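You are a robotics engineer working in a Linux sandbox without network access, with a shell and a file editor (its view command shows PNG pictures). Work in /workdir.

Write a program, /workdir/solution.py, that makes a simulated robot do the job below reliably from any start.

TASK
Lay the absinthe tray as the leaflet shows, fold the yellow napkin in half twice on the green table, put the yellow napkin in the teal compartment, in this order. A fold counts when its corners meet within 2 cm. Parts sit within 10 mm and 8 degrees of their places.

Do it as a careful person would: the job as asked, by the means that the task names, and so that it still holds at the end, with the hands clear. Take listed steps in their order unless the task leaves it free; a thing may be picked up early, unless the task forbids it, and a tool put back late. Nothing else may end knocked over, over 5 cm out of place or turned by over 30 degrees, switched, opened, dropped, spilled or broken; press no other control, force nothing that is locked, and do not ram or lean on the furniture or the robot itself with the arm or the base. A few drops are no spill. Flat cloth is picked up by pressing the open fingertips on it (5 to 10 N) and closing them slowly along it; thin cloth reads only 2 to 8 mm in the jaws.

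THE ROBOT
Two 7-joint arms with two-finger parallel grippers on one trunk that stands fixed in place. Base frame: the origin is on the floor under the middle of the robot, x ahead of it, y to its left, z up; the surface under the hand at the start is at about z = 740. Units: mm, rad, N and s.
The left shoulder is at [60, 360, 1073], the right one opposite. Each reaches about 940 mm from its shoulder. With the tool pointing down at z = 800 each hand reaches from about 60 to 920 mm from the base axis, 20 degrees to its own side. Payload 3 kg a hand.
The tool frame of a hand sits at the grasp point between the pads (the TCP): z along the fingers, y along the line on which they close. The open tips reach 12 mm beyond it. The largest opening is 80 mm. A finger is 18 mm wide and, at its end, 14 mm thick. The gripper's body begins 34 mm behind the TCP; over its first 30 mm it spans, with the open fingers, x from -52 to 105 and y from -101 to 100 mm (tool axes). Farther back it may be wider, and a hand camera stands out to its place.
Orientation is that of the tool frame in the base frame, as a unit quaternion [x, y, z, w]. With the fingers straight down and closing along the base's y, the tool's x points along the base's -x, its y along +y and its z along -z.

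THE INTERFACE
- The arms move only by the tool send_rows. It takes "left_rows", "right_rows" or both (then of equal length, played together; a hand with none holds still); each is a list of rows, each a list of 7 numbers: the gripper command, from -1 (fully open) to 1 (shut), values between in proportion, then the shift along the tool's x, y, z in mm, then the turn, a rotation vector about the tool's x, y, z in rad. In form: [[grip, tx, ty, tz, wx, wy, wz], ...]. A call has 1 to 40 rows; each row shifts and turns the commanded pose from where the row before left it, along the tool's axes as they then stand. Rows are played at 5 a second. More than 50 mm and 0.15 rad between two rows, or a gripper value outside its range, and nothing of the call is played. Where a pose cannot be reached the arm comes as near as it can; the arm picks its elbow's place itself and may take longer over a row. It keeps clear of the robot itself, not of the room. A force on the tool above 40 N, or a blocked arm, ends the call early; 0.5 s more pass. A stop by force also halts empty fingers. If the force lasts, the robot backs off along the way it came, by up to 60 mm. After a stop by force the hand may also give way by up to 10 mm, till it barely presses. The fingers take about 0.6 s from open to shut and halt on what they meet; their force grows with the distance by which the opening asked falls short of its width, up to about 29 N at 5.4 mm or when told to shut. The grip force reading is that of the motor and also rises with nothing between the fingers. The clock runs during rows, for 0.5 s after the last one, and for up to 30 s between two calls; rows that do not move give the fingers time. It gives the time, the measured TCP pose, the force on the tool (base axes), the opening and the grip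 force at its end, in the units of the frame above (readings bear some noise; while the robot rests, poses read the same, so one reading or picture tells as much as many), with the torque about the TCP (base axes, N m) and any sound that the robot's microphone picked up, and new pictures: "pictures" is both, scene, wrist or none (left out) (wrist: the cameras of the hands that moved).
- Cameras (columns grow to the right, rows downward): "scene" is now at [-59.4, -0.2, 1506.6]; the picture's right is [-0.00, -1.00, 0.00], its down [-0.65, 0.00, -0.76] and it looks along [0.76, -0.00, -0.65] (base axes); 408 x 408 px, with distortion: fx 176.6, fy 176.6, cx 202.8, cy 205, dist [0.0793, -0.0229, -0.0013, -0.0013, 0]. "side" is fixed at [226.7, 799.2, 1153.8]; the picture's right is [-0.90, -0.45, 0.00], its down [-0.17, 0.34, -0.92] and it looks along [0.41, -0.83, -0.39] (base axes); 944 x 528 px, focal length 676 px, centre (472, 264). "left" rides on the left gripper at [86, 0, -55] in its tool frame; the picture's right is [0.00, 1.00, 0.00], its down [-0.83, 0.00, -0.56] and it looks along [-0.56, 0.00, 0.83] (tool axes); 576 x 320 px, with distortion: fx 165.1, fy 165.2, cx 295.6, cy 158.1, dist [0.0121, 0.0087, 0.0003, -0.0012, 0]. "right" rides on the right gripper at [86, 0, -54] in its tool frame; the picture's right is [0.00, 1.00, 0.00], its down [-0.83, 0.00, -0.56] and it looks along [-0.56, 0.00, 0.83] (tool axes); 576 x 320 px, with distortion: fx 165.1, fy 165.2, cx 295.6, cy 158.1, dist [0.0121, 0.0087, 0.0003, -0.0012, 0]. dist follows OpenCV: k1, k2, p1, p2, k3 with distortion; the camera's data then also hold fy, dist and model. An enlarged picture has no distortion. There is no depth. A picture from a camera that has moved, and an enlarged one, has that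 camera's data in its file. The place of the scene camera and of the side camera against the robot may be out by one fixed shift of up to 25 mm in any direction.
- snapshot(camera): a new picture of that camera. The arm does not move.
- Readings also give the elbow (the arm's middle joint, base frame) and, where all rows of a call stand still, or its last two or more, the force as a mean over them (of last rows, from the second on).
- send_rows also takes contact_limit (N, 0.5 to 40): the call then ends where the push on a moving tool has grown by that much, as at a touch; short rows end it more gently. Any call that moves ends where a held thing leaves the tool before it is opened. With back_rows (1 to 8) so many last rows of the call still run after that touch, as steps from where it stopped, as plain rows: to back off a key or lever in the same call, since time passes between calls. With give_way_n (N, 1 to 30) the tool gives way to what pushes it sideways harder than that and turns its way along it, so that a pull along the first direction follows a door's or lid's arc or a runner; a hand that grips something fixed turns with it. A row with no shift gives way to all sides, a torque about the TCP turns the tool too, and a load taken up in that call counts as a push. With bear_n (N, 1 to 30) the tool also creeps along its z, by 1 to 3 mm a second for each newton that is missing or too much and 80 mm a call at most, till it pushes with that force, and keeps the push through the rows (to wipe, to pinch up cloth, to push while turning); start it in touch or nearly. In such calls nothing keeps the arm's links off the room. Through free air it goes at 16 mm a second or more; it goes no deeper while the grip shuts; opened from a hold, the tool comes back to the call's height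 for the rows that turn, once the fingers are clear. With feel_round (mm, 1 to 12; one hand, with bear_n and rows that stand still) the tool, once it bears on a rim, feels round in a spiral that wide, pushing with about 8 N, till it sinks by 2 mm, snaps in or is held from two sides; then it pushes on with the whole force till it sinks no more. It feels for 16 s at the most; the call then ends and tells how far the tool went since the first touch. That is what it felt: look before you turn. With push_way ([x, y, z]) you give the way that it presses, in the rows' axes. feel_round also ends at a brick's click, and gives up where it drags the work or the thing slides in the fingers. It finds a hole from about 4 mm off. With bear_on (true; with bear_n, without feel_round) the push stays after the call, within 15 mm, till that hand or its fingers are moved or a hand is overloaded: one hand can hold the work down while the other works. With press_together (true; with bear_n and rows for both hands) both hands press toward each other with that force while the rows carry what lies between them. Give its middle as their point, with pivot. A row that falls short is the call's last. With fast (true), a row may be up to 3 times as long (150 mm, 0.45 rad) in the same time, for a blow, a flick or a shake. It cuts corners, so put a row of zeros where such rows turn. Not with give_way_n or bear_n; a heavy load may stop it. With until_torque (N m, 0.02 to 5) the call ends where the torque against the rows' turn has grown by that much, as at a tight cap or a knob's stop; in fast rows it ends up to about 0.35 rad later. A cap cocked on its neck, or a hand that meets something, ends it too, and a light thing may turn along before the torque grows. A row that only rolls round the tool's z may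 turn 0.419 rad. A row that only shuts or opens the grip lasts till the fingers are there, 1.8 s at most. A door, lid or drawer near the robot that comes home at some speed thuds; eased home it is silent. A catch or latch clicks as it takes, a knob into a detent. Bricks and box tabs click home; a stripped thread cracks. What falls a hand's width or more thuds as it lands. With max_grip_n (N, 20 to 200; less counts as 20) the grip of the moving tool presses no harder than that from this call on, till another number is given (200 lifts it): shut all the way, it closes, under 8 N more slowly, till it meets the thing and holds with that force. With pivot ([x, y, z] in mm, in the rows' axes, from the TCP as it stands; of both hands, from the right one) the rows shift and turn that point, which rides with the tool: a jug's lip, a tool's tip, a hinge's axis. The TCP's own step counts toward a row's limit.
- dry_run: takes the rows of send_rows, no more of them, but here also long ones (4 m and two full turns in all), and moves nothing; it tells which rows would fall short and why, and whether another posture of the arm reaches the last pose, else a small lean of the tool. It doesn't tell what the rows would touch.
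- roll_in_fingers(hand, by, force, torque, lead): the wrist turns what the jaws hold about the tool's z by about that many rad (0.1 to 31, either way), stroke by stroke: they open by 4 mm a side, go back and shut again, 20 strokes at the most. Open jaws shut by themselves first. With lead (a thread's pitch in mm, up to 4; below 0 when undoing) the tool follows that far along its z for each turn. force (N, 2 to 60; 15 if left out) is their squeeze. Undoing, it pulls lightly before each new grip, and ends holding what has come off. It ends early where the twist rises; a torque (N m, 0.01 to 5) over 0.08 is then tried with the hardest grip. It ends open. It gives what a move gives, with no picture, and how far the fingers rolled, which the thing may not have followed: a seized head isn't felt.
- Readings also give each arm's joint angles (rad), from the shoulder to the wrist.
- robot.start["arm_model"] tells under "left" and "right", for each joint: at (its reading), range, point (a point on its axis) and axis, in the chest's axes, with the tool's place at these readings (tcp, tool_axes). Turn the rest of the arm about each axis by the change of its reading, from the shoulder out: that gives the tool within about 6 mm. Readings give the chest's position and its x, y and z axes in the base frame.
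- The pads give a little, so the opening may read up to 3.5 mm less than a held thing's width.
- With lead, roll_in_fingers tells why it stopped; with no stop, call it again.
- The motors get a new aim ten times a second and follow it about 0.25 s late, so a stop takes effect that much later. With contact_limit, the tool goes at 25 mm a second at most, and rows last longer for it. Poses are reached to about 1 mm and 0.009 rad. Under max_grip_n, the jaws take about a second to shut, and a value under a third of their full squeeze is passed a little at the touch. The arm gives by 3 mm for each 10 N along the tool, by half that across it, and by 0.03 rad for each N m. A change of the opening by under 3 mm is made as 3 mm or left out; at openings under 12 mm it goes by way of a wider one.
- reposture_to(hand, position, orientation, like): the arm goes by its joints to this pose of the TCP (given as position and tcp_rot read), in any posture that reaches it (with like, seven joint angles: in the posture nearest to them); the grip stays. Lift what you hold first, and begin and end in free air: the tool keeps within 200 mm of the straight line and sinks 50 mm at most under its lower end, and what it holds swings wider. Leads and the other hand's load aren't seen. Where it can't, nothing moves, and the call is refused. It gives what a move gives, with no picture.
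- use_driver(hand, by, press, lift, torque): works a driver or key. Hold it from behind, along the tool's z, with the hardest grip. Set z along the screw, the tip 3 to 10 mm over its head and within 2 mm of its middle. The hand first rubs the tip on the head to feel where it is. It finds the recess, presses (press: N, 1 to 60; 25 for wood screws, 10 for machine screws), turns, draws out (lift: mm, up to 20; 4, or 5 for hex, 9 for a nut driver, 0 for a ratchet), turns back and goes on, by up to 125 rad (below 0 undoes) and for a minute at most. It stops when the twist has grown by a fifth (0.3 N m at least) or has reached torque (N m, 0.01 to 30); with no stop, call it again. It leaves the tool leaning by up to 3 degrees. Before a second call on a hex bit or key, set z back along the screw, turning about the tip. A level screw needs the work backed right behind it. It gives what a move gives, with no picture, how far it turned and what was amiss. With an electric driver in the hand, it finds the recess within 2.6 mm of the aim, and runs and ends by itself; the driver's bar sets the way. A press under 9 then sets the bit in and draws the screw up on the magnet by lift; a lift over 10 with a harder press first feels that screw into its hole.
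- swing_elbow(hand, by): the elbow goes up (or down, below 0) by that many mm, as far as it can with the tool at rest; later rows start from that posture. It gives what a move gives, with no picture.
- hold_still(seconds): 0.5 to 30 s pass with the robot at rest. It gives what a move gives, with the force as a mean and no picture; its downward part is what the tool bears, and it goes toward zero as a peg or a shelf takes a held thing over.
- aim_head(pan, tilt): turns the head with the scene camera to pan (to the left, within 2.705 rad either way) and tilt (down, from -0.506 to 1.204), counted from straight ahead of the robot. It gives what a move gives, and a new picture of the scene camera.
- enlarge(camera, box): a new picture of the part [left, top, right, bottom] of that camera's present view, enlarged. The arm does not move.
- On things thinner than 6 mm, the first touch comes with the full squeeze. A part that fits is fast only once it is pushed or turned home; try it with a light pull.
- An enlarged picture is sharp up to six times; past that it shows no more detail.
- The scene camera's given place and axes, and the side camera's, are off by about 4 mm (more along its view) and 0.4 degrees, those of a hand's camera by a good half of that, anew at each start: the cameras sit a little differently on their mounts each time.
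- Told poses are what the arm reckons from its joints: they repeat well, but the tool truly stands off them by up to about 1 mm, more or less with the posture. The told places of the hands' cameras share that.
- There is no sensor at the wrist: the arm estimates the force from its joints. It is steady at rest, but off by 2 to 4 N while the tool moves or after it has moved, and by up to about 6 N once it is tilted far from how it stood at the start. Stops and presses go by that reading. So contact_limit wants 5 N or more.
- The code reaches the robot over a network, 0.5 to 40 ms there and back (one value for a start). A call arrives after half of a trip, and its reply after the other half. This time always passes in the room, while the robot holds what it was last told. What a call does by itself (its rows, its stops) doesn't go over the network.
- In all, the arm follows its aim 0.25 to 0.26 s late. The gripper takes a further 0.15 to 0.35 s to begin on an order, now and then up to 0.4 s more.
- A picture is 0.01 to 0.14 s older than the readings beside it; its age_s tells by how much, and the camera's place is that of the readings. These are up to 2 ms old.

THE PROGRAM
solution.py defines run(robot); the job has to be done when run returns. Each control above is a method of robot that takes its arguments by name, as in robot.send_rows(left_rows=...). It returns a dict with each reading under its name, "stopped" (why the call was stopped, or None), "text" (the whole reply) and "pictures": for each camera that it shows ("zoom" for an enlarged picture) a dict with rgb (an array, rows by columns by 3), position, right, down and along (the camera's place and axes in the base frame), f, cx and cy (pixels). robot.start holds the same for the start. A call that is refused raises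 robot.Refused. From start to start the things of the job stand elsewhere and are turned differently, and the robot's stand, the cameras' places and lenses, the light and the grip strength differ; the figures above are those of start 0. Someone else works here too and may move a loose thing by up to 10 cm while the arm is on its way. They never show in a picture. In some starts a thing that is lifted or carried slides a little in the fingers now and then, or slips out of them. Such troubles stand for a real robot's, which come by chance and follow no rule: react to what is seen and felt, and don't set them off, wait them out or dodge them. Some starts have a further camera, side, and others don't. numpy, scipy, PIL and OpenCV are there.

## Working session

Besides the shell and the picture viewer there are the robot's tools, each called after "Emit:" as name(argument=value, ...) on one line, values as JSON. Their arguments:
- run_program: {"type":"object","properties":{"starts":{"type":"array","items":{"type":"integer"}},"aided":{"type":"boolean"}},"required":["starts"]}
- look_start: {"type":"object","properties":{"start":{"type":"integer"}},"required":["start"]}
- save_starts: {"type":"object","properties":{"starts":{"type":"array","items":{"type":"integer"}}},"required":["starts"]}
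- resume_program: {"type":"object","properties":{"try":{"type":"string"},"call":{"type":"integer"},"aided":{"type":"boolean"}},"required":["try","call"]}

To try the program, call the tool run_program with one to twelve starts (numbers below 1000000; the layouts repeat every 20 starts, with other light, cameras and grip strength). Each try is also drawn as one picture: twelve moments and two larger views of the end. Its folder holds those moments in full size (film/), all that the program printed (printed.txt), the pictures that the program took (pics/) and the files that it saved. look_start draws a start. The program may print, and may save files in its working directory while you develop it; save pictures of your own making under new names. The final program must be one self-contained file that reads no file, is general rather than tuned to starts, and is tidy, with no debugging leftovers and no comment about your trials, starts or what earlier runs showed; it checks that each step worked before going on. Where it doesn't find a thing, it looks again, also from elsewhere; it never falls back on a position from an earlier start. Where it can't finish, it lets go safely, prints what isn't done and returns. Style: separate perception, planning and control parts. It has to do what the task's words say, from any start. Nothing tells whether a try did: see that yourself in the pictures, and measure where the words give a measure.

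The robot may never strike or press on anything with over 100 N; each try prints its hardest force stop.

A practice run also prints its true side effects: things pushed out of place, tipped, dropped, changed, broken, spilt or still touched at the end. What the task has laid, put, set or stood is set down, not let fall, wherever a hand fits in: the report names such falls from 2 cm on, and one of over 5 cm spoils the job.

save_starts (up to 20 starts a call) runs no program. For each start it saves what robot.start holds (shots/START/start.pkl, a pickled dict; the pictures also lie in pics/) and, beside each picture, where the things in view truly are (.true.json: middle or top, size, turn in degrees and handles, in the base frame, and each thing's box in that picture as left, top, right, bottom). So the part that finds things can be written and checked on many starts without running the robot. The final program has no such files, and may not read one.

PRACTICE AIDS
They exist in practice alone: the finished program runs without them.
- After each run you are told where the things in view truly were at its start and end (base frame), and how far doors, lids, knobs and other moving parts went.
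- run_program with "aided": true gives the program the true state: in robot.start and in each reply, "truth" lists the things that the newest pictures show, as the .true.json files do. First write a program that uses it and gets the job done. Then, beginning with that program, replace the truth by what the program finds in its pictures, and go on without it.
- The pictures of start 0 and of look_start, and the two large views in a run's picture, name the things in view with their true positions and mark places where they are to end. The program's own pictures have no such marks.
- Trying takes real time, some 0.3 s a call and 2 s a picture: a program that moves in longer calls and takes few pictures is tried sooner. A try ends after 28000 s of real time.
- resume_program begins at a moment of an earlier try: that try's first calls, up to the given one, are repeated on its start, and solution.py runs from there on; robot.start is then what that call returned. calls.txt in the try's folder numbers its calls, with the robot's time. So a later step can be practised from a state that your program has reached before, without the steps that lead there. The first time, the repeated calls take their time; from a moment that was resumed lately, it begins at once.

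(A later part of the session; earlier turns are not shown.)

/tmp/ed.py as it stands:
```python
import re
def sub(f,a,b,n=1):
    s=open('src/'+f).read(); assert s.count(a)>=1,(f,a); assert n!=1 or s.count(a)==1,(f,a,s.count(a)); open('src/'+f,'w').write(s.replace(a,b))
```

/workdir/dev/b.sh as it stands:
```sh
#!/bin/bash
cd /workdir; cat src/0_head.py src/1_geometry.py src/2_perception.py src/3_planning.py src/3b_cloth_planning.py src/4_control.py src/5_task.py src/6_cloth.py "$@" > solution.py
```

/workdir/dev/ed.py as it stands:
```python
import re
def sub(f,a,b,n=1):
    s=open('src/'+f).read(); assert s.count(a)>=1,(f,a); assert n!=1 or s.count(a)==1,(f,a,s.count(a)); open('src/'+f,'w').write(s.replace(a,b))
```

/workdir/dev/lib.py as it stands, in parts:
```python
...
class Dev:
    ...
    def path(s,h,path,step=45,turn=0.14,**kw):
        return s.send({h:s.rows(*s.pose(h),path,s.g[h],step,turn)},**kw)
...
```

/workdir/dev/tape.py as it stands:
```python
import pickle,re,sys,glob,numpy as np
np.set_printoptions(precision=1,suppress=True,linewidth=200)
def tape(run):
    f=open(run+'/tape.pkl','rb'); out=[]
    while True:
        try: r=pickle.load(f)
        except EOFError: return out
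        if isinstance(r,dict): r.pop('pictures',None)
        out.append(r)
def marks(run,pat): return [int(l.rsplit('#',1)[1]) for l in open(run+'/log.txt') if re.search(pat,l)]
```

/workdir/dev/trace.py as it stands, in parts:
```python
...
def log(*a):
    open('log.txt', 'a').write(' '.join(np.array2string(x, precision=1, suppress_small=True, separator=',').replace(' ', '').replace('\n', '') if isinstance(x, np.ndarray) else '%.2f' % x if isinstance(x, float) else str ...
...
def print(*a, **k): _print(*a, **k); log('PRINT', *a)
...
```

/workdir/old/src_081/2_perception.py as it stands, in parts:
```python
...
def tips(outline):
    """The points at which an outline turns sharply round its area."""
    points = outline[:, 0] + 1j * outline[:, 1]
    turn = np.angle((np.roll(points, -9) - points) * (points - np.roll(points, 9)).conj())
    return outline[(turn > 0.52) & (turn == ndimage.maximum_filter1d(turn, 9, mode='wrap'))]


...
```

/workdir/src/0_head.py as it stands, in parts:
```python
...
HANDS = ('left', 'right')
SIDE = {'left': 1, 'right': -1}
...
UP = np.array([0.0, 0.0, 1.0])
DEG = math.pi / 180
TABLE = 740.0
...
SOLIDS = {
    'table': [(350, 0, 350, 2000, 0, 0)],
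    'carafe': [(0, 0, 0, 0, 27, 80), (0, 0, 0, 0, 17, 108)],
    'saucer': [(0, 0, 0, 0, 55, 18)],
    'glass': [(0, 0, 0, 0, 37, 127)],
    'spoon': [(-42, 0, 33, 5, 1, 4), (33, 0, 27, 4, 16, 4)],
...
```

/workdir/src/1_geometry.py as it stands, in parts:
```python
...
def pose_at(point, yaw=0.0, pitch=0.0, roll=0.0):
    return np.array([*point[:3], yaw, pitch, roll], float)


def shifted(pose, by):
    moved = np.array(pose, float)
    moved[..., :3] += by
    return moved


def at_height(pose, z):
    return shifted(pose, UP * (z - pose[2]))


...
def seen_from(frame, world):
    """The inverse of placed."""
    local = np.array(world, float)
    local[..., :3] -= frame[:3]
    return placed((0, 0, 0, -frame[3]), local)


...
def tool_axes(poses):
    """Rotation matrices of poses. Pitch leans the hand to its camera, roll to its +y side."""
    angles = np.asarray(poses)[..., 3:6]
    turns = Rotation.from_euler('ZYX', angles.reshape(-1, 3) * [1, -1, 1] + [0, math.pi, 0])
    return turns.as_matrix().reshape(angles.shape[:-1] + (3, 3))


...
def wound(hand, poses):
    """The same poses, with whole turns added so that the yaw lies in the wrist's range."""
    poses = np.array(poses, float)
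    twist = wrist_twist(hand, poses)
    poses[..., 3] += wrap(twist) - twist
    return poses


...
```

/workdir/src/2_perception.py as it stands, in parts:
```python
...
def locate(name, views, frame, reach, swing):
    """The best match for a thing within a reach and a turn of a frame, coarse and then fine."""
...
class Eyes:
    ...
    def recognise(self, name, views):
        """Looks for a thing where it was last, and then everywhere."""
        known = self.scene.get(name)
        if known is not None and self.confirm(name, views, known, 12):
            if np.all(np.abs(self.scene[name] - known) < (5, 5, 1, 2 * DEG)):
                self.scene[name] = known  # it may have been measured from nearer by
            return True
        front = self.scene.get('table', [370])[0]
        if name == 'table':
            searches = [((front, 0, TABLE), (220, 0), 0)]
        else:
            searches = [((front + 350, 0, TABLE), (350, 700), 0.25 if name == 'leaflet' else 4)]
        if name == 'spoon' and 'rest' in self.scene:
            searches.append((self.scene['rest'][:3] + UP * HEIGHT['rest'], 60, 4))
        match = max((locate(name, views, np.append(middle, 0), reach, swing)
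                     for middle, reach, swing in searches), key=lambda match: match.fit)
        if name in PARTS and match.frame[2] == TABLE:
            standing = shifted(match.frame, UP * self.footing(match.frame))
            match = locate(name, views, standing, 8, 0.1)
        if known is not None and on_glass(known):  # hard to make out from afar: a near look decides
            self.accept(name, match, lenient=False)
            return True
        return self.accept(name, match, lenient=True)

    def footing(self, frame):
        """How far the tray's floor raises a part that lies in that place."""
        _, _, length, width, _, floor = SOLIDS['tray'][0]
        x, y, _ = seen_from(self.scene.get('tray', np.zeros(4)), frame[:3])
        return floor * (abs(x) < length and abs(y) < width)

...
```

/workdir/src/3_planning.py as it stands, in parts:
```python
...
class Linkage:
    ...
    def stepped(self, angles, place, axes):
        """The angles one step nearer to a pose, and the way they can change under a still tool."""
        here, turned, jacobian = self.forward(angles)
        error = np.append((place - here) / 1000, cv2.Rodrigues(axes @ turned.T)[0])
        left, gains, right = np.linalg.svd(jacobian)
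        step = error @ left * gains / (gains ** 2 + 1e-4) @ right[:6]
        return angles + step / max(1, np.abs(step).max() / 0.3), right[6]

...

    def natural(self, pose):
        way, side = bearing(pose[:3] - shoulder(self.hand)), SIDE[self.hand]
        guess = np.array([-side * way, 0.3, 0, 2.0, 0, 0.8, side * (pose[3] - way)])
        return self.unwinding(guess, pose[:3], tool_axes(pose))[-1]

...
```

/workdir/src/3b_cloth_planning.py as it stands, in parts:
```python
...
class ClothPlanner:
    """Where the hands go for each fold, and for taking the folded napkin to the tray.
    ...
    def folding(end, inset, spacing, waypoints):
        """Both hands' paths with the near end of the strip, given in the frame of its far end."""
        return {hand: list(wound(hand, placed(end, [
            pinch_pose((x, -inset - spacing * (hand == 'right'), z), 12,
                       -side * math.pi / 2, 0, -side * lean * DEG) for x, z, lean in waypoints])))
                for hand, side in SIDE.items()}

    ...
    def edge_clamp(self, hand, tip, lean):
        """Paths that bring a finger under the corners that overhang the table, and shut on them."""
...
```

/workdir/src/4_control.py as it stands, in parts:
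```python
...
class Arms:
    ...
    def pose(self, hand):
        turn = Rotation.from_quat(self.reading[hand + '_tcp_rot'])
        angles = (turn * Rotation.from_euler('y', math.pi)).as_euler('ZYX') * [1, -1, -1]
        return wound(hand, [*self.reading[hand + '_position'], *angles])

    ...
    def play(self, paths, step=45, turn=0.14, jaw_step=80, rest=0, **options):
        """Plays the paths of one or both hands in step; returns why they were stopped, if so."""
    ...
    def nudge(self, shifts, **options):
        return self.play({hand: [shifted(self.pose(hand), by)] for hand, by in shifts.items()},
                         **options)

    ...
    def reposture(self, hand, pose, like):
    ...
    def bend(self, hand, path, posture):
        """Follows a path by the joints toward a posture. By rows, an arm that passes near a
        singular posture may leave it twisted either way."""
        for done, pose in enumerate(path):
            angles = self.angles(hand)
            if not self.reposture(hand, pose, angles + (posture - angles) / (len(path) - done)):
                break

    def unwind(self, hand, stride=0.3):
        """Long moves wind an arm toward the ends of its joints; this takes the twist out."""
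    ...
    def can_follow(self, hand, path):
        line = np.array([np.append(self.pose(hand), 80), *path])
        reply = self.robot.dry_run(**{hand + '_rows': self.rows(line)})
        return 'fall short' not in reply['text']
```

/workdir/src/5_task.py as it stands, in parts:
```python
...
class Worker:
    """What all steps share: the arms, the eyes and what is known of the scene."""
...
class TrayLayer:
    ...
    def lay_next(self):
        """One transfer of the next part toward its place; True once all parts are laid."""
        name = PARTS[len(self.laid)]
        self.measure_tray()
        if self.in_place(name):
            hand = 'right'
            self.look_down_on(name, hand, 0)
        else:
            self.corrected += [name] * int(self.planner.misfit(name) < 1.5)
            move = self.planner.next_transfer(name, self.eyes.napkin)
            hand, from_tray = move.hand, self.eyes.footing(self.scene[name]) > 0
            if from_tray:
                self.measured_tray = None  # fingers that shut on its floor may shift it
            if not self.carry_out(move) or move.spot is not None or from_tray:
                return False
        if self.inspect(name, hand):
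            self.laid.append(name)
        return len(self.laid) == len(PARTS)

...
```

```bash
cd /workdir && cat > /tmp/e.py <<'E'
import sys; sys.path.insert(0,'dev')
from ed import sub
sub('2_perception.py','''            standing = shifted(match.frame, UP * self.footing(match.frame))
            match = locate(name, views, standing, 8, 0.1)
''','''            raised = max(self.footing(base, match.frame) for base in ('tray', 'rest'))
            match = locate(name, views, shifted(match.frame, UP * raised), max(8, raised), 0.1)
''')
sub('2_perception.py','''    def footing(self, frame):
        """How far the tray's floor raises a part that lies in that place."""
        _, _, length, width, _, floor = SOLIDS['tray'][0]
        x, y, _ = seen_from(self.scene.get('tray', np.zeros(4)), frame[:3])
''','''    def footing(self, base, frame):
        """How far the tray or the rest raises a part that lies in that place."""
        _, _, length, width, _, floor = SOLIDS[base][0]
        x, y, _ = seen_from(self.scene.get(base, np.zeros(4)), frame[:3])
''')
sub('5_task.py',"self.eyes.footing(self.scene[name]) > 0","self.eyes.footing('tray', self.scene[name]) > 0")
sub('3_planning.py','''    def natural(self, pose):''','''    def fitted(self, angles, pose):
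        """The posture near the angles that reaches a pose with the same twist of the upper arm."""
        twist = angles[2]
        for _ in range(25):
            angles, free = self.stepped(angles, pose[:3], tool_axes(pose))
            angles = angles - free * np.clip(free[2] * (angles[2] - twist), -0.1, 0.1)
        return angles

    def natural(self, pose):''')
sub('4_control.py','''            angles = self.angles(hand)
            if not self.reposture(hand, pose, angles + (posture - angles) / (len(path) - done)):
''','''            angles = self.angles(hand) + (posture - self.angles(hand)) / (len(path) - done)
            if not self.reposture(hand, pose, self.linkages[hand].fitted(angles, pose)):
''')
E
python3 /tmp/e.py; grep -n "footing" src/*.py dev/*.py | cut -c1-150; grep -n "on_rest" src/3_planning.py; grep -n "NAP\|LANE" runs/092_start876/log.txt | cut -c1-200; grep "rec \|PLAN" runs/092_start877/log.txt | cut -c1-200 | head -30
cat > dev/x_clamp.py <<'E'

def run(robot):
    np.set_printoptions(precision=2, suppress=True, linewidth=200)
    w = Worker(robot); arms = w.arms; P = ClothPlanner(w.planner)
    rng = np.random.default_rng(int(abs(robot.start['left_position'][0]) * 10))
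    arms.play({hand: [np.append(at_height(arms.pose(hand), 1060), 80)] for hand in HANDS})
    for trial in range(12):
        F = 269.3 + rng.uniform(-.5, .5); w.scene['table'] = np.array([F, 0, TABLE, 0])
        twist = (0.02, 0.42, 0.75)[trial % 3]
        if trial % 3 == 0: tips = {'left': np.array([F - 25 + rng.uniform(-2, 2), 58 + rng.uniform(-2, 2), 741]), 'right': np.array([F - 30 + rng.uniform(-3, 2), -64 + rng.uniform(-2, 2), 741])}
        for hand, side in SIDE.items():
            arms.play({hand: [np.append(wound(hand, pose_at((300, 90 * side, 911), -side * math.pi / 2)), 80)]}); arms.unwind(hand)
        for lean in P.CLAMP_LEANS:
            clamps = {hand: P.edge_clamp(hand, tip, lean) for hand, tip in tips.items()}
            if all(arms.can_follow(hand, shifted(approach + closing, (-5, 0, 0))) for hand, (approach, closing) in clamps.items()): break
        approach, closing = ({hand: clamps[hand][part] for hand in tips} for part in (0, 1))
        posture = P.CLAMP_POSTURE + (twist - 0.42) * np.array([-1, 0, 1, 0, 0, 0.3, 0])
        for hand, (above, ready, _) in approach.items():
            arms.bend(hand, np.linspace(above, ready, 5), posture)
        show = lambda tag, s=None: print(trial, twist, tag, s, 'R', arms.angles('right'), arms.pose('right')[:3].round(), 'L', arms.angles('left'), arms.pose('left')[:3].round(), 't %.1f' % arms.reading['time_s'])
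        show('ready %.0f' % (lean / DEG))
        show('under', arms.play({hand: approach[hand][1:] for hand in tips}, step=25))
        show('closed', arms.play(closing, step=4, jaw_step=6))
        arms.nudge({hand: UP * 15 for hand in HANDS})
        end = np.array([F + 278, 67, TABLE, 0])
        show('raised', arms.play(P.folding(end, 7, 125, P.RAISING[:1]), step=14))
        show('far', arms.play(P.folding(end, 7, 125, P.RAISING[1:2]), step=30))
        arms.nudge({hand: UP * 120 for hand in HANDS})
E
bash dev/b.sh dev/x_clamp.py
```

```text
src/2_perception.py:371:            raised = max(self.footing(base, match.frame) for base in ('tray', 'rest'))
src/2_perception.py:378:    def footing(self, base, frame):
src/5_task.py:123:            hand, from_tray = move.hand, self.eyes.footing('tray', self.scene[name]) > 0
dev/base081.py:526:            match = locate(name, views, shifted(match.frame, UP * self.footing(match.frame)), 8, 0.1)
dev/base081.py:529:    def footing(self, frame):
dev/fake.py:70:    footing=Eyes.footing
101:def grasps(name, on_rest, to_table):
119:            take, leave = deep if on_rest else shallow, shallow if to_table or not on_rest else deep
306:        on_rest = name == 'spoon' and frame[2] > TABLE + 10
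307:        ways, options, best = grasps(name, on_rest, spot is not None), [], None
310:                                    (name, 'rest') if on_rest else (name,))
49:NAP edge err -0.68 #110
50:NAP sides err [[1.7,-0.7],[2.1,-0.1],[-0.5,0.7],[0.2,-1.2]] #117
51:LANE F 269.32 [395.3,-60.] later 1.1 cpu 0.8 #117
52:NAP pinch 2.20 2.20 #122
53:NAP strip 0.50 y -4 [[1,0],[-8,-7],[-305,-10],[-302,-5]] hang 28 #135
54:NAP clamp True 2.50 2.20 lean 22 F [1.2,0.1,8.6] #156
  rec table fit 0.87 err [-7.6,-0.,0.,0.] cpu 1.66 #12
  rec leaflet fit 0.75 err [-2.,-0.9,0.,0.1] cpu 2.02 #12
  rec tray fit 0.80 err [-2.6,-0.8,0.,0.1] cpu 4.28 #12
  rec rest fit 0.68 err [-3.2,-3.6,0.,0.3] cpu 1.72 #12
  rec saucer fit 0.86 err [-2.8,-1.2,0.,0.] cpu 0.81 #12
  rec carafe fit 0.66 err [-2.9,-2.,0.,0.] cpu 0.76 #12
  rec spoon fit 0.57 err [2.3,8.4,-18.,-1.2] cpu 2.95 #12
  rec cube fit 0.64 err [-3.7,-1.9,0.,-2.3] cpu 1.38 #12
  rec glass fit 0.42 err [-1.5,-1.8,0.,0.] cpu 1.23 #12
PLAN carafe left cost 0.1 spot None yaw 15 pitch 0 rel roll 0 spin 195 cpu 0.1 #16
PLAN saucer right cost 5.0 spot None yaw 105 pitch 0 rel roll 36 spin 330 cpu 0.4 #35
PLAN glass left cost 0.0 spot None yaw -45 pitch 0 rel roll 0 spin 195 cpu 0.3 #56
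  rec leaflet fit 0.82 err [-2.,-0.9,0.,0.1] cpu 0.52 #93
  rec tray fit 0.65 err [0.5,-1.5,0.,-0.1] cpu 0.44 #93
  rec rest fit 0.61 err [-3.2,-3.6,0.,0.3] cpu 0.10 #93
  rec spoon fit 0.55 err [2.3,8.4,-18.,-1.2] cpu 0.10 #93
  rec cube fit 0.58 err [-2.8,-1.8,0.,0.2] cpu 0.06 #93
  rec leaflet fit 0.77 err [-2.,-0.9,0.,0.1] cpu 0.46 #112
  rec tray fit 0.66 err [0.5,-1.5,0.,-0.1] cpu 0.40 #112
  rec rest fit 0.67 err [-3.2,-3.6,0.,0.3] cpu 0.09 #112
  rec spoon fit 0.56 err [2.3,8.4,-18.,-1.2] cpu 0.09 #112
  rec cube fit 0.61 err [-2.8,-1.8,0.,0.2] cpu 0.05 #112
  rec leaflet fit 0.85 err [-2.,-0.9,0.,0.1] cpu 0.48 #130
  rec tray fit 0.68 err [0.5,-1.5,0.,-0.1] cpu 0.44 #130
  rec rest fit 0.73 err [-3.2,-3.6,0.,0.3] cpu 0.10 #130
  rec spoon fit 0.54 err [2.3,8.4,-18.,-1.2] cpu 0.09 #130
  rec cube fit 0.63 err [-2.8,-1.8,0.,0.2] cpu 0.05 #130
  rec leaflet fit 0.77 err [-2.,-0.9,0.,0.1] cpu 0.49 #148
  rec tray fit 0.66 err [0.5,-1.5,0.,-0.1] cpu 0.44 #148
  rec rest fit 0.65 err [-3.2,-3.6,0.,0.3] cpu 0.10 #148
```

Emit:
run_program(starts=[876], aided=true)

```text
start 876: the program ran to its end; ended at 355 s after 283 calls; force stops 0; side effects: none; picture: runs/093_start876/film.png
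truly, at the start (base frame, mm): walnut serving tray middle [512.0, -321.0, 751.0], turned -108.0 degrees; corked water carafe middle [667.0, 34.0, 794.0], turned -122.0 degrees; green-rimmed saucer middle [380.0, 251.0, 749.0], turned -102.0 degrees; absinthe glass middle [553.0, 250.0, 803.0], turned -118.0 degrees; slotted spoon middle [449.0, 366.0, 760.0], turned 177.0 degrees; sugar cube middle [411.0, 94.0, 749.0], turned 61.0 degrees; yellow napkin middle [466.0, 4.0, 740.0], its own corners [[303.0, 154.0, 741.0], [316.0, -148.0, 741.0], [620.0, -141.0, 741.0], [606.0, 162.0, 741.0]], 100% lying open; green table top [620.0, 0.0, 740.0], turned -90.0 degrees; teal compartment top [449.0, -300.0, 746.0], turned -108.0 degrees; leaflet middle [853.0, 12.0, 873.0], turned -89.0 degrees; spoon rest middle [468.0, 365.0, 749.0], turned -93.0 degrees
truly, at the end (base frame, mm): walnut serving tray middle [512.0, -321.0, 751.0], turned -108.0 degrees; corked water carafe middle [667.0, 34.0, 794.0], turned -122.0 degrees; green-rimmed saucer middle [380.0, 251.0, 749.0], turned -102.0 degrees; absinthe glass middle [553.0, 250.0, 803.0], turned -118.0 degrees; slotted spoon middle [449.0, 366.0, 760.0], turned 177.0 degrees; sugar cube middle [411.0, 94.0, 749.0], turned 61.0 degrees; yellow napkin middle [466.0, 4.0, 740.0], its own corners [[303.0, 154.0, 741.0], [316.0, -148.0, 741.0], [620.0, -141.0, 741.0], [606.0, 162.0, 741.0]], 100% lying open; green table top [620.0, 0.0, 740.0], turned -90.0 degrees; teal compartment top [449.0, -300.0, 746.0], turned -108.0 degrees; spoon rest middle [468.0, 365.0, 749.0], turned -93.0 degrees
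  2.72 -0.65  0.36 -0.23] [307.  59. 827.] t 263.8
8 0.75 far None R [-0.39  0.32  1.03  2.56 -0.61  0.49 -0.4 ] [387. -65. 845.] L [-0.38  0.33  1.02  2.55 -0.62  0.49 -0.4 ] [388.  60. 845.] t 264.9
9 0.02 ready 19 None R [ 0.86  0.18  0.01  2.73 -1.53  0.26  0.81] [263. -64. 797.] L [ 0.78  0.2   0.09  2.71 -1.52  0.27  0.79] [270.  58. 797.] t 287.5
9 0.02 under None R [ 0.86  0.38  0.02  2.62 -1.82  0.27  1.11] [263. -64. 748.] L [ 0.84  0.39  0.04  2.6  -1.78  0.28  1.06] [268.  58. 747.] t 288.6
9 0.02 closed None R [ 0.86  0.33  0.02  2.64 -1.75  0.27  1.04] [261. -64. 758.] L [ 0.84  0.34  0.05  2.63 -1.73  0.27  1.02] [262.  58. 759.] t 293.6
9 0.02 raised None R [ 0.36  0.1   0.48  2.77 -0.15  0.28 -0.6 ] [308. -65. 827.] L [ 0.35  0.11  0.49  2.76 -0.2   0.29 -0.54] [307.  60. 828.] t 296.0
9 0.02 far None R [ 0.29  0.16  0.42  2.6  -0.17  0.4  -0.71] [386. -66. 845.] L [ 0.27  0.18  0.45  2.58 -0.18  0.41 -0.69] [388.  60. 844.] t 297.2
10 0.42 ready 22 None R [ 0.48  0.2   0.42  2.73 -1.65  0.37  0.92] [262. -64. 795.] L [ 0.45  0.22  0.45  2.71 -1.62  0.39  0.88] [268.  58. 795.] t 314.5
10 0.42 under None R [ 0.5   0.4   0.4   2.64 -1.86  0.46  1.1 ] [262. -65. 747.] L [ 0.47  0.42  0.42  2.62 -1.86  0.47  1.09] [268.  58. 745.] t 315.7
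10 0.42 closed None R [ 0.5   0.36  0.41  2.66 -1.83  0.45  1.09] [260. -64. 758.] L [ 0.47  0.37  0.44  2.65 -1.8   0.46  1.06] [260.  58. 757.] t 320.8
10 0.42 raised None R [-0.01  0.14  0.8   2.75 -0.34  0.3  -0.46] [308. -64. 828.] L [ 0.01  0.15  0.79  2.74 -0.34  0.31 -0.45] [308.  59. 827.] t 323.3
10 0.42 far None R [-0.07  0.21  0.74  2.58 -0.35  0.42 -0.58] [387. -65. 844.] L [-0.05  0.21  0.73  2.58 -0.35  0.42 -0.58] [387.  61. 845.] t 324.4
11 0.75 ready 19 None R [ 0.11  0.25  0.75  2.73 -1.59  0.41  0.8 ] [264. -64. 797.] L [ 0.12  0.27  0.73  2.71 -1.58  0.42  0.78] [269.  58. 797.] t 343.7
11 0.75 under None R [ 0.17  0.48  0.67  2.64 -1.85  0.53  0.99] [263. -64. 747.] L [ 0.18  0.48  0.66  2.62 -1.82  0.53  0.96] [269.  58. 748.] t 344.8
11 0.75 closed None R [ 0.16  0.43  0.69  2.67 -1.8   0.51  0.96] [262. -64. 759.] L [ 0.18  0.43  0.68  2.65 -1.79  0.51  0.97] [262.  58. 758.] t 349.7
11 0.75 raised None R [-0.36  0.25  1.09  2.73 -0.65  0.36 -0.24] [307. -65. 828.] L [-0.33  0.27  1.07  2.71 -0.66  0.39 -0.22] [308.  59. 827.] t 352.2
11 0.75 far None R [-0.4   0.34  1.04  2.56 -0.63  0.5  -0.39] [388. -66. 844.] L [-0.39  0.34  1.03  2.55 -0.64  0.5  -0.38] [388.  60. 845.] t 353.3
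```

```bash
cd /workdir && grep -v "far None\|closed" runs/093_start876/printed.txt | cut -c1-190
```

```text
0 0.02 ready 22 None R [ 0.88  0.18  0.03  2.73 -1.61  0.3   0.92] [261. -63. 795.] L [ 0.9   0.2   0.01  2.71 -1.58  0.3   0.88] [267.  58. 795.] t 19.5
0 0.02 under None R [ 0.87  0.38  0.05  2.62 -1.86  0.33  1.18] [261. -63. 747.] L [ 0.89  0.39  0.03  2.6  -1.86  0.33  1.18] [267.  56. 745.] t 20.6
0 0.02 raised None R [ 0.37  0.11  0.46  2.76 -0.18  0.29 -0.57] [307. -64. 826.] L [ 0.38  0.11  0.46  2.75 -0.15  0.29 -0.58] [307.  60. 828.] t 28.2
1 0.42 ready 22 None R [ 0.53  0.2   0.38  2.73 -1.63  0.37  0.91] [261. -63. 795.] L [ 0.48  0.22  0.42  2.71 -1.61  0.38  0.87] [267.  58. 795.] t 46.6
1 0.42 under None R [ 0.5   0.4   0.4   2.64 -1.86  0.46  1.11] [261. -63. 747.] L [ 0.5   0.42  0.4   2.62 -1.85  0.46  1.1 ] [266.  56. 745.] t 47.7
1 0.42 raised None R [-0.    0.14  0.8   2.76 -0.35  0.3  -0.45] [307. -65. 826.] L [-0.    0.15  0.8   2.74 -0.37  0.31 -0.43] [307.  59. 827.] t 55.3
2 0.75 ready 19 None R [ 0.12  0.25  0.74  2.73 -1.59  0.41  0.8 ] [262. -64. 797.] L [ 0.13  0.26  0.73  2.71 -1.58  0.41  0.79] [268.  58. 797.] t 75.5
2 0.75 under None R [ 0.18  0.48  0.67  2.64 -1.83  0.53  0.98] [263. -63. 747.] L [ 0.19  0.48  0.65  2.62 -1.83  0.53  0.97] [268.  57. 747.] t 76.7
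2 0.75 raised None R [-0.34  0.25  1.07  2.73 -0.65  0.37 -0.24] [307. -65. 826.] L [-0.32  0.26  1.06  2.71 -0.66  0.37 -0.22] [308.  59. 826.] t 83.9
3 0.02 ready 22 None R [ 0.88  0.19  0.02  2.72 -1.61  0.3   0.91] [263. -63. 796.] L [ 0.9   0.2   0.01  2.7  -1.58  0.3   0.89] [267.  56. 795.] t 107.1
3 0.02 under None R [ 0.88  0.38  0.04  2.62 -1.84  0.34  1.16] [264. -63. 746.] L [ 0.9   0.39  0.03  2.6  -1.83  0.33  1.16] [266.  56. 745.] t 108.2
3 0.02 raised None R [ 0.39  0.1   0.45  2.77 -0.16  0.29 -0.58] [307. -66. 827.] L [ 0.38  0.12  0.46  2.75 -0.18  0.29 -0.57] [307.  60. 826.] t 115.9
4 0.42 ready 22 None R [ 0.51  0.2   0.39  2.72 -1.62  0.37  0.9 ] [263. -62. 795.] L [ 0.48  0.22  0.42  2.71 -1.62  0.38  0.88] [267.  56. 795.] t 135.2
4 0.42 under None R [ 0.52  0.4   0.37  2.63 -1.86  0.45  1.11] [263. -63. 746.] L [ 0.51  0.42  0.39  2.61 -1.84  0.46  1.09] [267.  56. 745.] t 136.4
4 0.42 raised None R [ 0.02  0.14  0.78  2.75 -0.32  0.3  -0.48] [308. -64. 828.] L [ 0.    0.16  0.79  2.74 -0.38  0.31 -0.42] [308.  60. 827.] t 144.1
5 0.75 ready 22 None R [ 0.16  0.25  0.73  2.73 -1.66  0.46  0.89] [263. -63. 795.] L [ 0.17  0.27  0.73  2.71 -1.64  0.46  0.87] [267.  56. 795.] t 164.5
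5 0.75 under None R [ 0.21  0.47  0.66  2.65 -1.88  0.57  1.04] [262. -62. 746.] L [ 0.22  0.48  0.66  2.63 -1.87  0.58  1.03] [266.  56. 746.] t 165.7
5 0.75 raised None R [-0.32  0.23  1.06  2.74 -0.62  0.35 -0.26] [307. -65. 827.] L [-0.33  0.26  1.06  2.72 -0.64  0.36 -0.24] [307.  60. 827.] t 173.3
6 0.02 ready 22 None R [ 0.89  0.18  0.02  2.73 -1.62  0.3   0.93] [260. -65. 795.] L [ 0.9   0.2   0.01  2.71 -1.58  0.3   0.89] [267.  57. 796.] t 197.3
6 0.02 under None R [ 0.89  0.37  0.04  2.63 -1.86  0.33  1.18] [259. -65. 748.] L [ 0.89  0.39  0.02  2.6  -1.84  0.32  1.16] [267.  57. 744.] t 198.4
6 0.02 raised None R [ 0.37  0.11  0.46  2.76 -0.17  0.29 -0.58] [308. -65. 826.] L [ 0.39  0.12  0.45  2.75 -0.18  0.29 -0.56] [308.  60. 826.] t 206.2
7 0.42 ready 22 None R [ 0.48  0.2   0.42  2.73 -1.65  0.38  0.92] [260. -65. 796.] L [ 0.5   0.21  0.4   2.71 -1.62  0.38  0.89] [267.  58. 795.] t 225.6
7 0.42 under None R [ 0.49  0.4   0.4   2.64 -1.87  0.46  1.12] [260. -65. 746.] L [ 0.52  0.41  0.38  2.62 -1.85  0.45  1.1 ] [267.  57. 745.] t 226.7
7 0.42 raised None R [ 0.    0.14  0.79  2.76 -0.34  0.3  -0.45] [307. -64. 828.] L [ 0.02  0.15  0.79  2.74 -0.35  0.31 -0.44] [308.  60. 827.] t 234.4
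8 0.75 ready 22 None R [ 0.14  0.25  0.75  2.74 -1.66  0.46  0.89] [260. -65. 795.] L [ 0.16  0.27  0.73  2.71 -1.64  0.46  0.87] [267.  57. 795.] t 254.8
8 0.75 under None R [ 0.19  0.47  0.68  2.66 -1.9   0.59  1.07] [260. -65. 747.] L [ 0.22  0.49  0.66  2.63 -1.87  0.59  1.04] [266.  57. 745.] t 256.0
8 0.75 raised None R [-0.33  0.24  1.06  2.73 -0.65  0.36 -0.24] [308. -65. 827.] L [-0.32  0.26  1.06  2.72 -0.65  0.36 -0.23] [307.  59. 827.] t 263.8
9 0.02 ready 19 None R [ 0.86  0.18  0.01  2.73 -1.53  0.26  0.81] [263. -64. 797.] L [ 0.78  0.2   0.09  2.71 -1.52  0.27  0.79] [270.  58. 797.] t 287.5
9 0.02 under None R [ 0.86  0.38  0.02  2.62 -1.82  0.27  1.11] [263. -64. 748.] L [ 0.84  0.39  0.04  2.6  -1.78  0.28  1.06] [268.  58. 747.] t 288.6
9 0.02 raised None R [ 0.36  0.1   0.48  2.77 -0.15  0.28 -0.6 ] [308. -65. 827.] L [ 0.35  0.11  0.49  2.76 -0.2   0.29 -0.54] [307.  60. 828.] t 296.0
10 0.42 ready 22 None R [ 0.48  0.2   0.42  2.73 -1.65  0.37  0.92] [262. -64. 795.] L [ 0.45  0.22  0.45  2.71 -1.62  0.39  0.88] [268.  58. 795.] t 314.5
10 0.42 under None R [ 0.5   0.4   0.4   2.64 -1.86  0.46  1.1 ] [262. -65. 747.] L [ 0.47  0.42  0.42  2.62 -1.86  0.47  1.09] [268.  58. 745.] t 315.7
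10 0.42 raised None R [-0.01  0.14  0.8   2.75 -0.34  0.3  -0.46] [308. -64. 828.] L [ 0.01  0.15  0.79  2.74 -0.34  0.31 -0.45] [308.  59. 827.] t 323.3
11 0.75 ready 19 None R [ 0.11  0.25  0.75  2.73 -1.59  0.41  0.8 ] [264. -64. 797.] L [ 0.12  0.27  0.73  2.71 -1.58  0.42  0.78] [269.  58. 797.] t 343.7
11 0.75 under None R [ 0.17  0.48  0.67  2.64 -1.85  0.53  0.99] [263. -64. 747.] L [ 0.18  0.48  0.66  2.62 -1.82  0.53  0.96] [269.  58. 748.] t 344.8
11 0.75 raised None R [-0.36  0.25  1.09  2.73 -0.65  0.36 -0.24] [307. -65. 828.] L [-0.33  0.27  1.07  2.71 -0.66  0.39 -0.22] [308.  59. 827.] t 352.2
```

```bash
cd /workdir && cat > /tmp/q.py <<'E'
import sys; sys.path[:0]=['/workdir/dev','/workdir']
from tape import *
import glob
np.set_printoptions(precision=2,suppress=True,linewidth=200)
for run in sorted(glob.glob('runs/092_*')):
    try: ms=marks(run,'NAP clamp'); t=tape(run)
    except Exception as e: continue
    F=[l.split()[2] for l in open(run+'/log.txt') if l.startswith('LANE')]
    for n in ms:
        i=n
        print(run[-3:],F[0],'R',np.array(t[i]['right_joint angles']),np.array(t[i]['right_position']).round(),np.array(t[i]['right_elbow']).round(),'L',np.array(t[i]['left_joint angles']),np.array(t[i]['left_position']).round())
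print(t[0]['arm_model']['right']['range'])
E
python3 /tmp/q.py; grep -h "NAP folded\|NAP end" runs/092_*/log.txt | cut -c1-170; for r in runs/092_*; do echo $r $(grep -h "LANE" $r/log.txt | cut -d' ' -f3) $(grep -h "NAP strip" $r/log.txt | cut -d' ' -f6-8); done
```

```text
860 368.96 R [ 0.37  0.41  0.32  2.55 -1.99  0.44  1.02] [359. -85. 758.] [ 234. -265. 1332.] L [ 0.43  0.45  0.35  2.47 -1.84  0.47  0.93] [359.  37. 759.]
860 368.96 R [ 0.56  0.73  0.52  2.04 -1.46  0.7   0.65] [359. 140. 758.] [ 262. -186. 1261.] L [-0.55 -0.39 -0.28  2.44 -0.12  1.08 -0.76] [ 342.  680. 1079.]
862 419.00 R [ 0.41  0.52  0.31  2.34 -1.77  0.44  0.79] [410. -22. 757.] [ 256. -246. 1308.] L [ 0.29  0.44  0.28  2.47 -2.03  0.4   0.94] [410.  99. 759.]
862 419.00 R [ 0.8   0.79  0.26  1.81 -1.2   0.61  0.43] [410. 192. 758.] [ 241. -143. 1238.] L [-0.76 -0.39 -0.09  2.45 -0.04  1.07 -0.83] [ 339.  679. 1081.]
867 369.69 R [ 0.56  0.57  0.38  2.27 -1.57  0.55  0.76] [360.  56. 758.] [ 243. -209. 1298.] L [-0.04  0.36  0.49  2.69 -2.29  0.46  1.09] [360. 178. 758.]
867 369.69 R [ 1.01  0.88  0.19  1.63 -1.01  0.69  0.37] [360. 264. 759.] [ 203. -102. 1213.] L [-0.75 -0.38 -0.1   2.45 -0.04  1.07 -0.82] [ 338.  679. 1079.]
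871 469.08 R [ 0.43  0.56  0.22  2.24 -1.74  0.38  0.68] [460. -26. 758.] [ 267. -246. 1298.] L [ 0.34  0.49  0.17  2.35 -1.97  0.31  0.83] [460.  98. 759.]
871 469.08 R [ 0.69  0.84  0.31  1.75 -1.23  0.62  0.34] [459. 182. 758.] [ 266. -158. 1225.] L [-0.76 -0.38 -0.09  2.44 -0.04  1.07 -0.82] [ 340.  680. 1080.]
872 269.63 R [ 0.87  0.32  0.04  2.65 -1.81  0.33  1.13] [261. -65. 760.] [ 172. -221. 1347.] L [ 0.73  0.34  0.19  2.64 -1.79  0.36  1.09] [261.  57. 758.]
872 269.63 R [ 0.67  0.7   0.57  2.1  -1.32  0.72  0.69] [261. 160. 759.] [ 235. -165. 1268.] L [-0.67 -0.38 -0.18  2.45 -0.07  1.07 -0.79] [ 339.  680. 1078.]
873 368.21 R [ 0.41  0.43  0.33  2.51 -1.92  0.46  0.98] [358. -63. 758.] [ 235. -256. 1328.] L [ 0.41  0.43  0.34  2.51 -1.91  0.46  0.98] [359.  59. 759.]
873 368.21 R [ 0.65  0.74  0.46  1.98 -1.39  0.7   0.6 ] [358. 161. 758.] [ 251. -169. 1256.] L [-0.56 -0.4  -0.27  2.45 -0.12  1.08 -0.76] [ 338.  679. 1082.]
874 420.07 R [ 0.33  0.46  0.29  2.44 -1.95  0.4   0.89] [411. -80. 760.] [ 252. -271. 1322.] L [ 0.39  0.5   0.3   2.37 -1.82  0.43  0.82] [410.  36. 758.]
874 420.07 R [ 0.5   0.76  0.5   1.98 -1.46  0.68  0.55] [410. 134. 758.] [ 278. -196. 1252.] L [-0.76 -0.38 -0.09  2.44 -0.03  1.09 -0.82] [ 341.  679. 1081.]
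875 470.19 R [ 0.42  0.56  0.23  2.24 -1.71  0.38  0.67] [460. -23. 758.] [ 268. -246. 1297.] L [ 0.32  0.5   0.18  2.35 -1.97  0.32  0.82] [460.  98. 758.]
875 470.19 R [ 0.67  0.83  0.32  1.76 -1.24  0.61  0.35] [461. 177. 759.] [ 269. -162. 1227.] L [-0.78 -0.37 -0.07  2.44 -0.02  1.07 -0.84] [ 341.  681. 1079.]
876 269.32 R [ 1.76  0.5  -0.79  2.58 -1.9  -0.02  1.4 ] [261. -64. 759.] [  78. -149. 1322.] L [ 0.73  0.34  0.19  2.64 -1.79  0.37  1.09] [260.  59. 758.]
878 319.72 R [ 0.51  0.38  0.32  2.6  -1.91  0.47  1.09] [310. -65. 759.] [ 212. -245. 1338.] L [ 0.47  0.39  0.38  2.59 -1.9   0.5   1.07] [310.  56. 760.]
878 319.72 R [ 0.58  0.57  0.48  2.3  -1.56  0.63  0.83] [310.  71. 758.] [ 234. -201. 1299.] L [-0.8  -0.38 -0.05  2.44 -0.02  1.08 -0.83] [ 338.  680. 1079.]
879 419.80 R [ 0.35  0.47  0.3   2.41 -1.9   0.41  0.86] [410. -64. 759.] [ 253. -264. 1318.] L [ 0.36  0.48  0.29  2.4  -1.89  0.41  0.86] [411.  57. 760.]
879 419.80 R [ 0.54  0.78  0.48  1.94 -1.42  0.68  0.53] [410. 149. 758.] [ 275. -186. 1247.] L [-0.75 -0.36 -0.09  2.43 -0.04  1.08 -0.82] [ 344.  683. 1079.]
[[-2.86234, 2.86234], [-1.72788, 1.72788], [-2.86234, 2.86234], [0.10472, 3.03687], [-2.86234, 2.86234], [-0.57596, 3.12414], [-3.64774, 2.07694]]
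NAP folded S 10.3 [[-5,1],[4,-4],[2,-1],[0,3]] way -137 B [[8,-1],[3,-10],[6,-8],[10,-6]] #203
NAP folded S 10.3 [[-5,1],[4,-4],[2,-1],[0,3]] way -137 B [[8,-1],[3,-10],[6,-8],[10,-6]] #209
NAP folded S 10.2 [[-5,2],[4,-4],[1,-1],[0,3]] way -1 B  #218
NAP folded S 11.0 [[-5,2],[5,-4],[1,-1],[0,3]] way -7 B  #240
NAP end S 10.5 [[-4,4],[3,-1],[1,-5],[0,1]] z [1.,2.,4.,1.] centre [2.,-4.2,3.] t 558.70 #263
NAP end S 10.5 [[-4,4],[3,-1],[1,-5],[0,1]] z [1.,2.,4.,1.] centre [2.,-4.2,3.] t 570.30 #269
NAP folded S 10.9 [[-6,2],[4,-4],[2,0],[0,3]] way -136 B [[7,-1],[1,-10],[5,-8],[8,-7]] #173
NAP folded S 10.9 [[-6,2],[4,-4],[2,0],[0,3]] way -135 B [[7,-1],[1,-10],[5,-8],[8,-7]] #179
NAP folded S 11.4 [[-6,1],[4,-4],[2,0],[0,3]] way -4 B  #190
NAP folded S 11.2 [[-5,1],[5,-4],[1,0],[-1,3]] way -4 B  #212
NAP end S 12.6 [[-6,4],[2,-3],[3,-4],[1,2]] z [1.,3.,4.,1.] centre [-3.3,-2.1,3.] t 497.50 #235
NAP end S 12.6 [[-6,4],[2,-3],[3,-4],[1,2]] z [1.,3.,4.,1.] centre [-3.3,-2.1,3.] t 518.90 #243
NAP folded S 11.4 [[-4,3],[5,-4],[1,-1],[-2,2]] way -141 B [[10,-2],[2,-11],[5,-7],[9,-3]] #184
NAP folded S 11.4 [[-4,3],[5,-4],[1,-1],[-2,2]] way -141 B [[10,-2],[2,-11],[5,-7],[9,-3]] #190
NAP folded S 11.1 [[-4,3],[5,-3],[1,-2],[-2,2]] way -3 B  #201
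NAP folded S 11.1 [[-3,3],[6,-3],[1,-2],[-3,2]] way -5 B  #223
NAP end S 14.5 [[-4,6],[4,-1],[3,-6],[-2,1]] z [2.,3.,4.,1.] centre [-4.2,-3.3,3.] t 510.00 #245
NAP end S 14.5 [[-4,6],[4,-1],[3,-6],[-2,1]] z [2.,3.,4.,1.] centre [-4.2,-3.3,3.] t 524.10 #251
NAP folded S 11.7 [[-5,3],[6,-3],[0,-1],[-1,2]] way -135 B [[9,-2],[2,-11],[5,-6],[8,-6]] #255
NAP folded S 11.7 [[-5,3],[6,-3],[0,-1],[-1,2]] way -135 B [[9,-2],[2,-11],[5,-6],[8,-6]] #261
NAP folded S 11.4 [[-5,3],[6,-2],[-1,-2],[0,2]] way -4 B  #272
NAP folded S 12.2 [[-5,3],[6,-3],[-1,-2],[0,2]] way -6 B  #292
NAP end S 13.9 [[-5,6],[4,1],[2,-6],[0,0]] z [1.,3.,4.,1.] centre [-4.8,-3.7,3.] t 678.10 #316
NAP end S 13.9 [[-5,6],[4,1],[2,-6],[0,0]] z [1.,3.,4.,1.] centre [-4.8,-3.7,3.] t 690.50 #322
NAP folded S 27.4 [[-8,5],[3,0],[5,-9],[0,4]] way -132 B [[10,-2],[4,-14],[-6,-15],[8,-10]] #178
NAP folded S 20.4 [[-8,4],[4,-1],[3,-6],[0,3]] way -132 B [[10,-2],[4,-14],[-1,-12],[8,-10]] #184
NAP folded S 17.1 [[-8,4],[5,-2],[2,-5],[1,2]] way -7 B  #195
NAP folded S 17.1 [[-8,4],[5,-2],[2,-5],[1,2]] way -8 B  #215
NAP end S 29.7 [[-8,6],[2,-3],[6,-7],[0,4]] z [1.,3.,23.,1.] centre [-1.9,-1.6,3.] t 497.10 #241
NAP end S 14.0 [[-7,5],[4,-4],[1,-4],[2,3]] z [1.,4.,6.,1.] centre [-1.9,-1.6,3.] t 513.10 #247
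NAP folded S 11.7 [[-5,2],[5,-4],[1,-1],[-2,3]] way -137 B [[11,-3],[5,-13],[8,-9],[12,-6]] #215
NAP folded S 11.7 [[-5,2],[5,-4],[1,-1],[-2,3]] way -137 B [[11,-3],[5,-13],[8,-9],[12,-6]] #221
NAP folded S 12.4 [[-5,2],[6,-4],[0,-1],[-1,3]] way -4 B  #230
NAP folded S 11.4 [[-5,1],[6,-3],[1,-1],[-2,2]] way -5 B  #252
NAP end S 13.0 [[-6,4],[5,-2],[2,-5],[-1,3]] z [1.,3.,4.,1.] centre [-4.1,-1.,3.] t 570.30 #275
NAP end S 13.0 [[-6,4],[5,-2],[2,-4],[-1,2]] z [1.,3.,4.,1.] centre [-4.1,-1.,3.] t 586.50 #281
NAP folded S 11.8 [[-3,4],[8,0],[-3,-4],[-2,1]] way -139 B [[13,-2],[8,-12],[5,-1],[10,-2]] #194
NAP folded S 11.8 [[-3,4],[8,0],[-3,-4],[-2,1]] way -139 B [[13,-2],[8,-12],[5,-1],[10,-2]] #200
NAP folded S 12.2 [[-3,4],[8,0],[-3,-5],[-2,0]] way -5 B  #211
NAP folded S 13.2 [[-3,4],[9,0],[-3,-5],[-3,0]] way -6 B  #233
NAP end S 13.6 [[-5,6],[7,0],[-1,-6],[-2,0]] z [1.,2.,4.,1.] centre [6.3,7.2,3.] t 532.60 #255
NAP end S 13.6 [[-5,6],[7,0],[-1,-6],[-2,0]] z [1.,2.,4.,1.] centre [6.3,7.2,3.] t 548.70 #262
NAP folded S 12.2 [[-5,2],[6,-4],[0,-1],[-1,3]] way -138 B [[11,-1],[4,-11],[7,-5],[11,-5]] #199
NAP folded S 12.2 [[-5,2],[6,-4],[0,-1],[-1,3]] way -138 B [[11,-1],[4,-11],[7,-5],[11,-5]] #205
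NAP folded S 12.4 [[-4,2],[7,-3],[-1,-1],[-2,2]] way -4 B  #216
NAP folded S 11.2 [[-4,2],[6,-3],[-1,-2],[-1,3]] way -4 B  #238
NAP end S 18.1 [[-5,6],[6,0],[1,-7],[-2,1]] z [1.,2.,12.,1.] centre [-4.1,-4.7,3.] t 557.60 #261
NAP end S 13.7 [[-5,6],[6,0],[0,-7],[-2,1]] z [1.,2.,4.,1.] centre [-4.1,-4.7,3.] t 569.80 #267
NAP folded S 10.6 [[-4,4],[5,-2],[0,-3],[-1,0]] way -139 B [[11,-2],[4,-11],[4,-6],[7,-6]] #216
NAP folded S 10.6 [[-4,4],[5,-2],[0,-3],[-1,0]] way -139 B [[11,-2],[4,-11],[4,-6],[7,-6]] #222
NAP folded S 10.0 [[-3,4],[5,-2],[-1,-3],[-1,1]] way -5 B  #233
NAP folded S 11.2 [[-3,4],[6,-2],[-2,-3],[0,1]] way 4 B  #256
NAP end S 16.7 [[-5,8],[3,-1],[1,-8],[1,1]] z [1.,3.,4.,1.] centre [6.,3.5,3.] t 560.40 #278
NAP end S 16.7 [[-5,8],[3,-1],[1,-8],[1,1]] z [1.,3.,4.,1.] centre [6.,3.5,3.] t 574.80 #285
NAP folded S 10.3 [[-4,3],[6,-1],[-1,-3],[-1,1]] way -137 B [[10,-3],[5,-12],[4,-5],[8,-6]] #197
NAP folded S 10.3 [[-4,3],[6,-1],[-1,-3],[-1,1]] way -137 B [[10,-3],[5,-12],[4,-5],[8,-6]] #203
NAP folded S 10.4 [[-4,3],[6,-1],[-1,-3],[-1,2]] way -5 B  #214
NAP folded S 11.2 [[-4,4],[6,-2],[-2,-3],[-1,1]] way -6 B  #236
NAP end S 14.4 [[-4,6],[3,1],[1,-7],[0,0]] z [1.,3.,4.,1.] centre [-3.3,-3.3,3.] t 543.80 #260
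NAP end S 14.4 [[-4,6],[3,1],[1,-7],[0,0]] z [1.,3.,4.,1.] centre [-3.3,-3.3,3.] t 556.90 #266
runs/092_start860 368.96 [[1,-1],[-8,-7],[-305,-13],[-302,-8]] hang 28
runs/092_start862 419.00 [[1,0],[-7,-7],[-305,-11],[-302,-6]] hang 29
runs/092_start867 369.69 [[1,0],[-10,-7],[-305,-12],[-302,-4]] hang 30
runs/092_start871 469.08 [[2,2],[-7,-5],[-304,-6],[-301,-3]] hang 28
runs/092_start872 269.63 [[1,2],[-10,-4],[-306,-11],[-302,-4]] hang 32
runs/092_start873 368.21 [[3,1],[-7,-7],[-303,-10],[-300,-4]] hang 28
runs/092_start874 420.07 [[0,2],[-7,-6],[-307,-4],[-303,-2]] hang 26
runs/092_start875 470.19 [[-1,0],[-11,-7],[-307,-6],[-304,-2]] hang 26
runs/092_start876 269.32 [[1,0],[-8,-7],[-305,-10],[-302,-5]] hang 28
runs/092_start877
runs/092_start878 319.72 [[1,2],[-8,-5],[-305,-10],[-302,-5]] hang 28
runs/092_start879 419.80 [[2,1],[-7,-6],[-305,-7],[-301,-5]] hang 28
```

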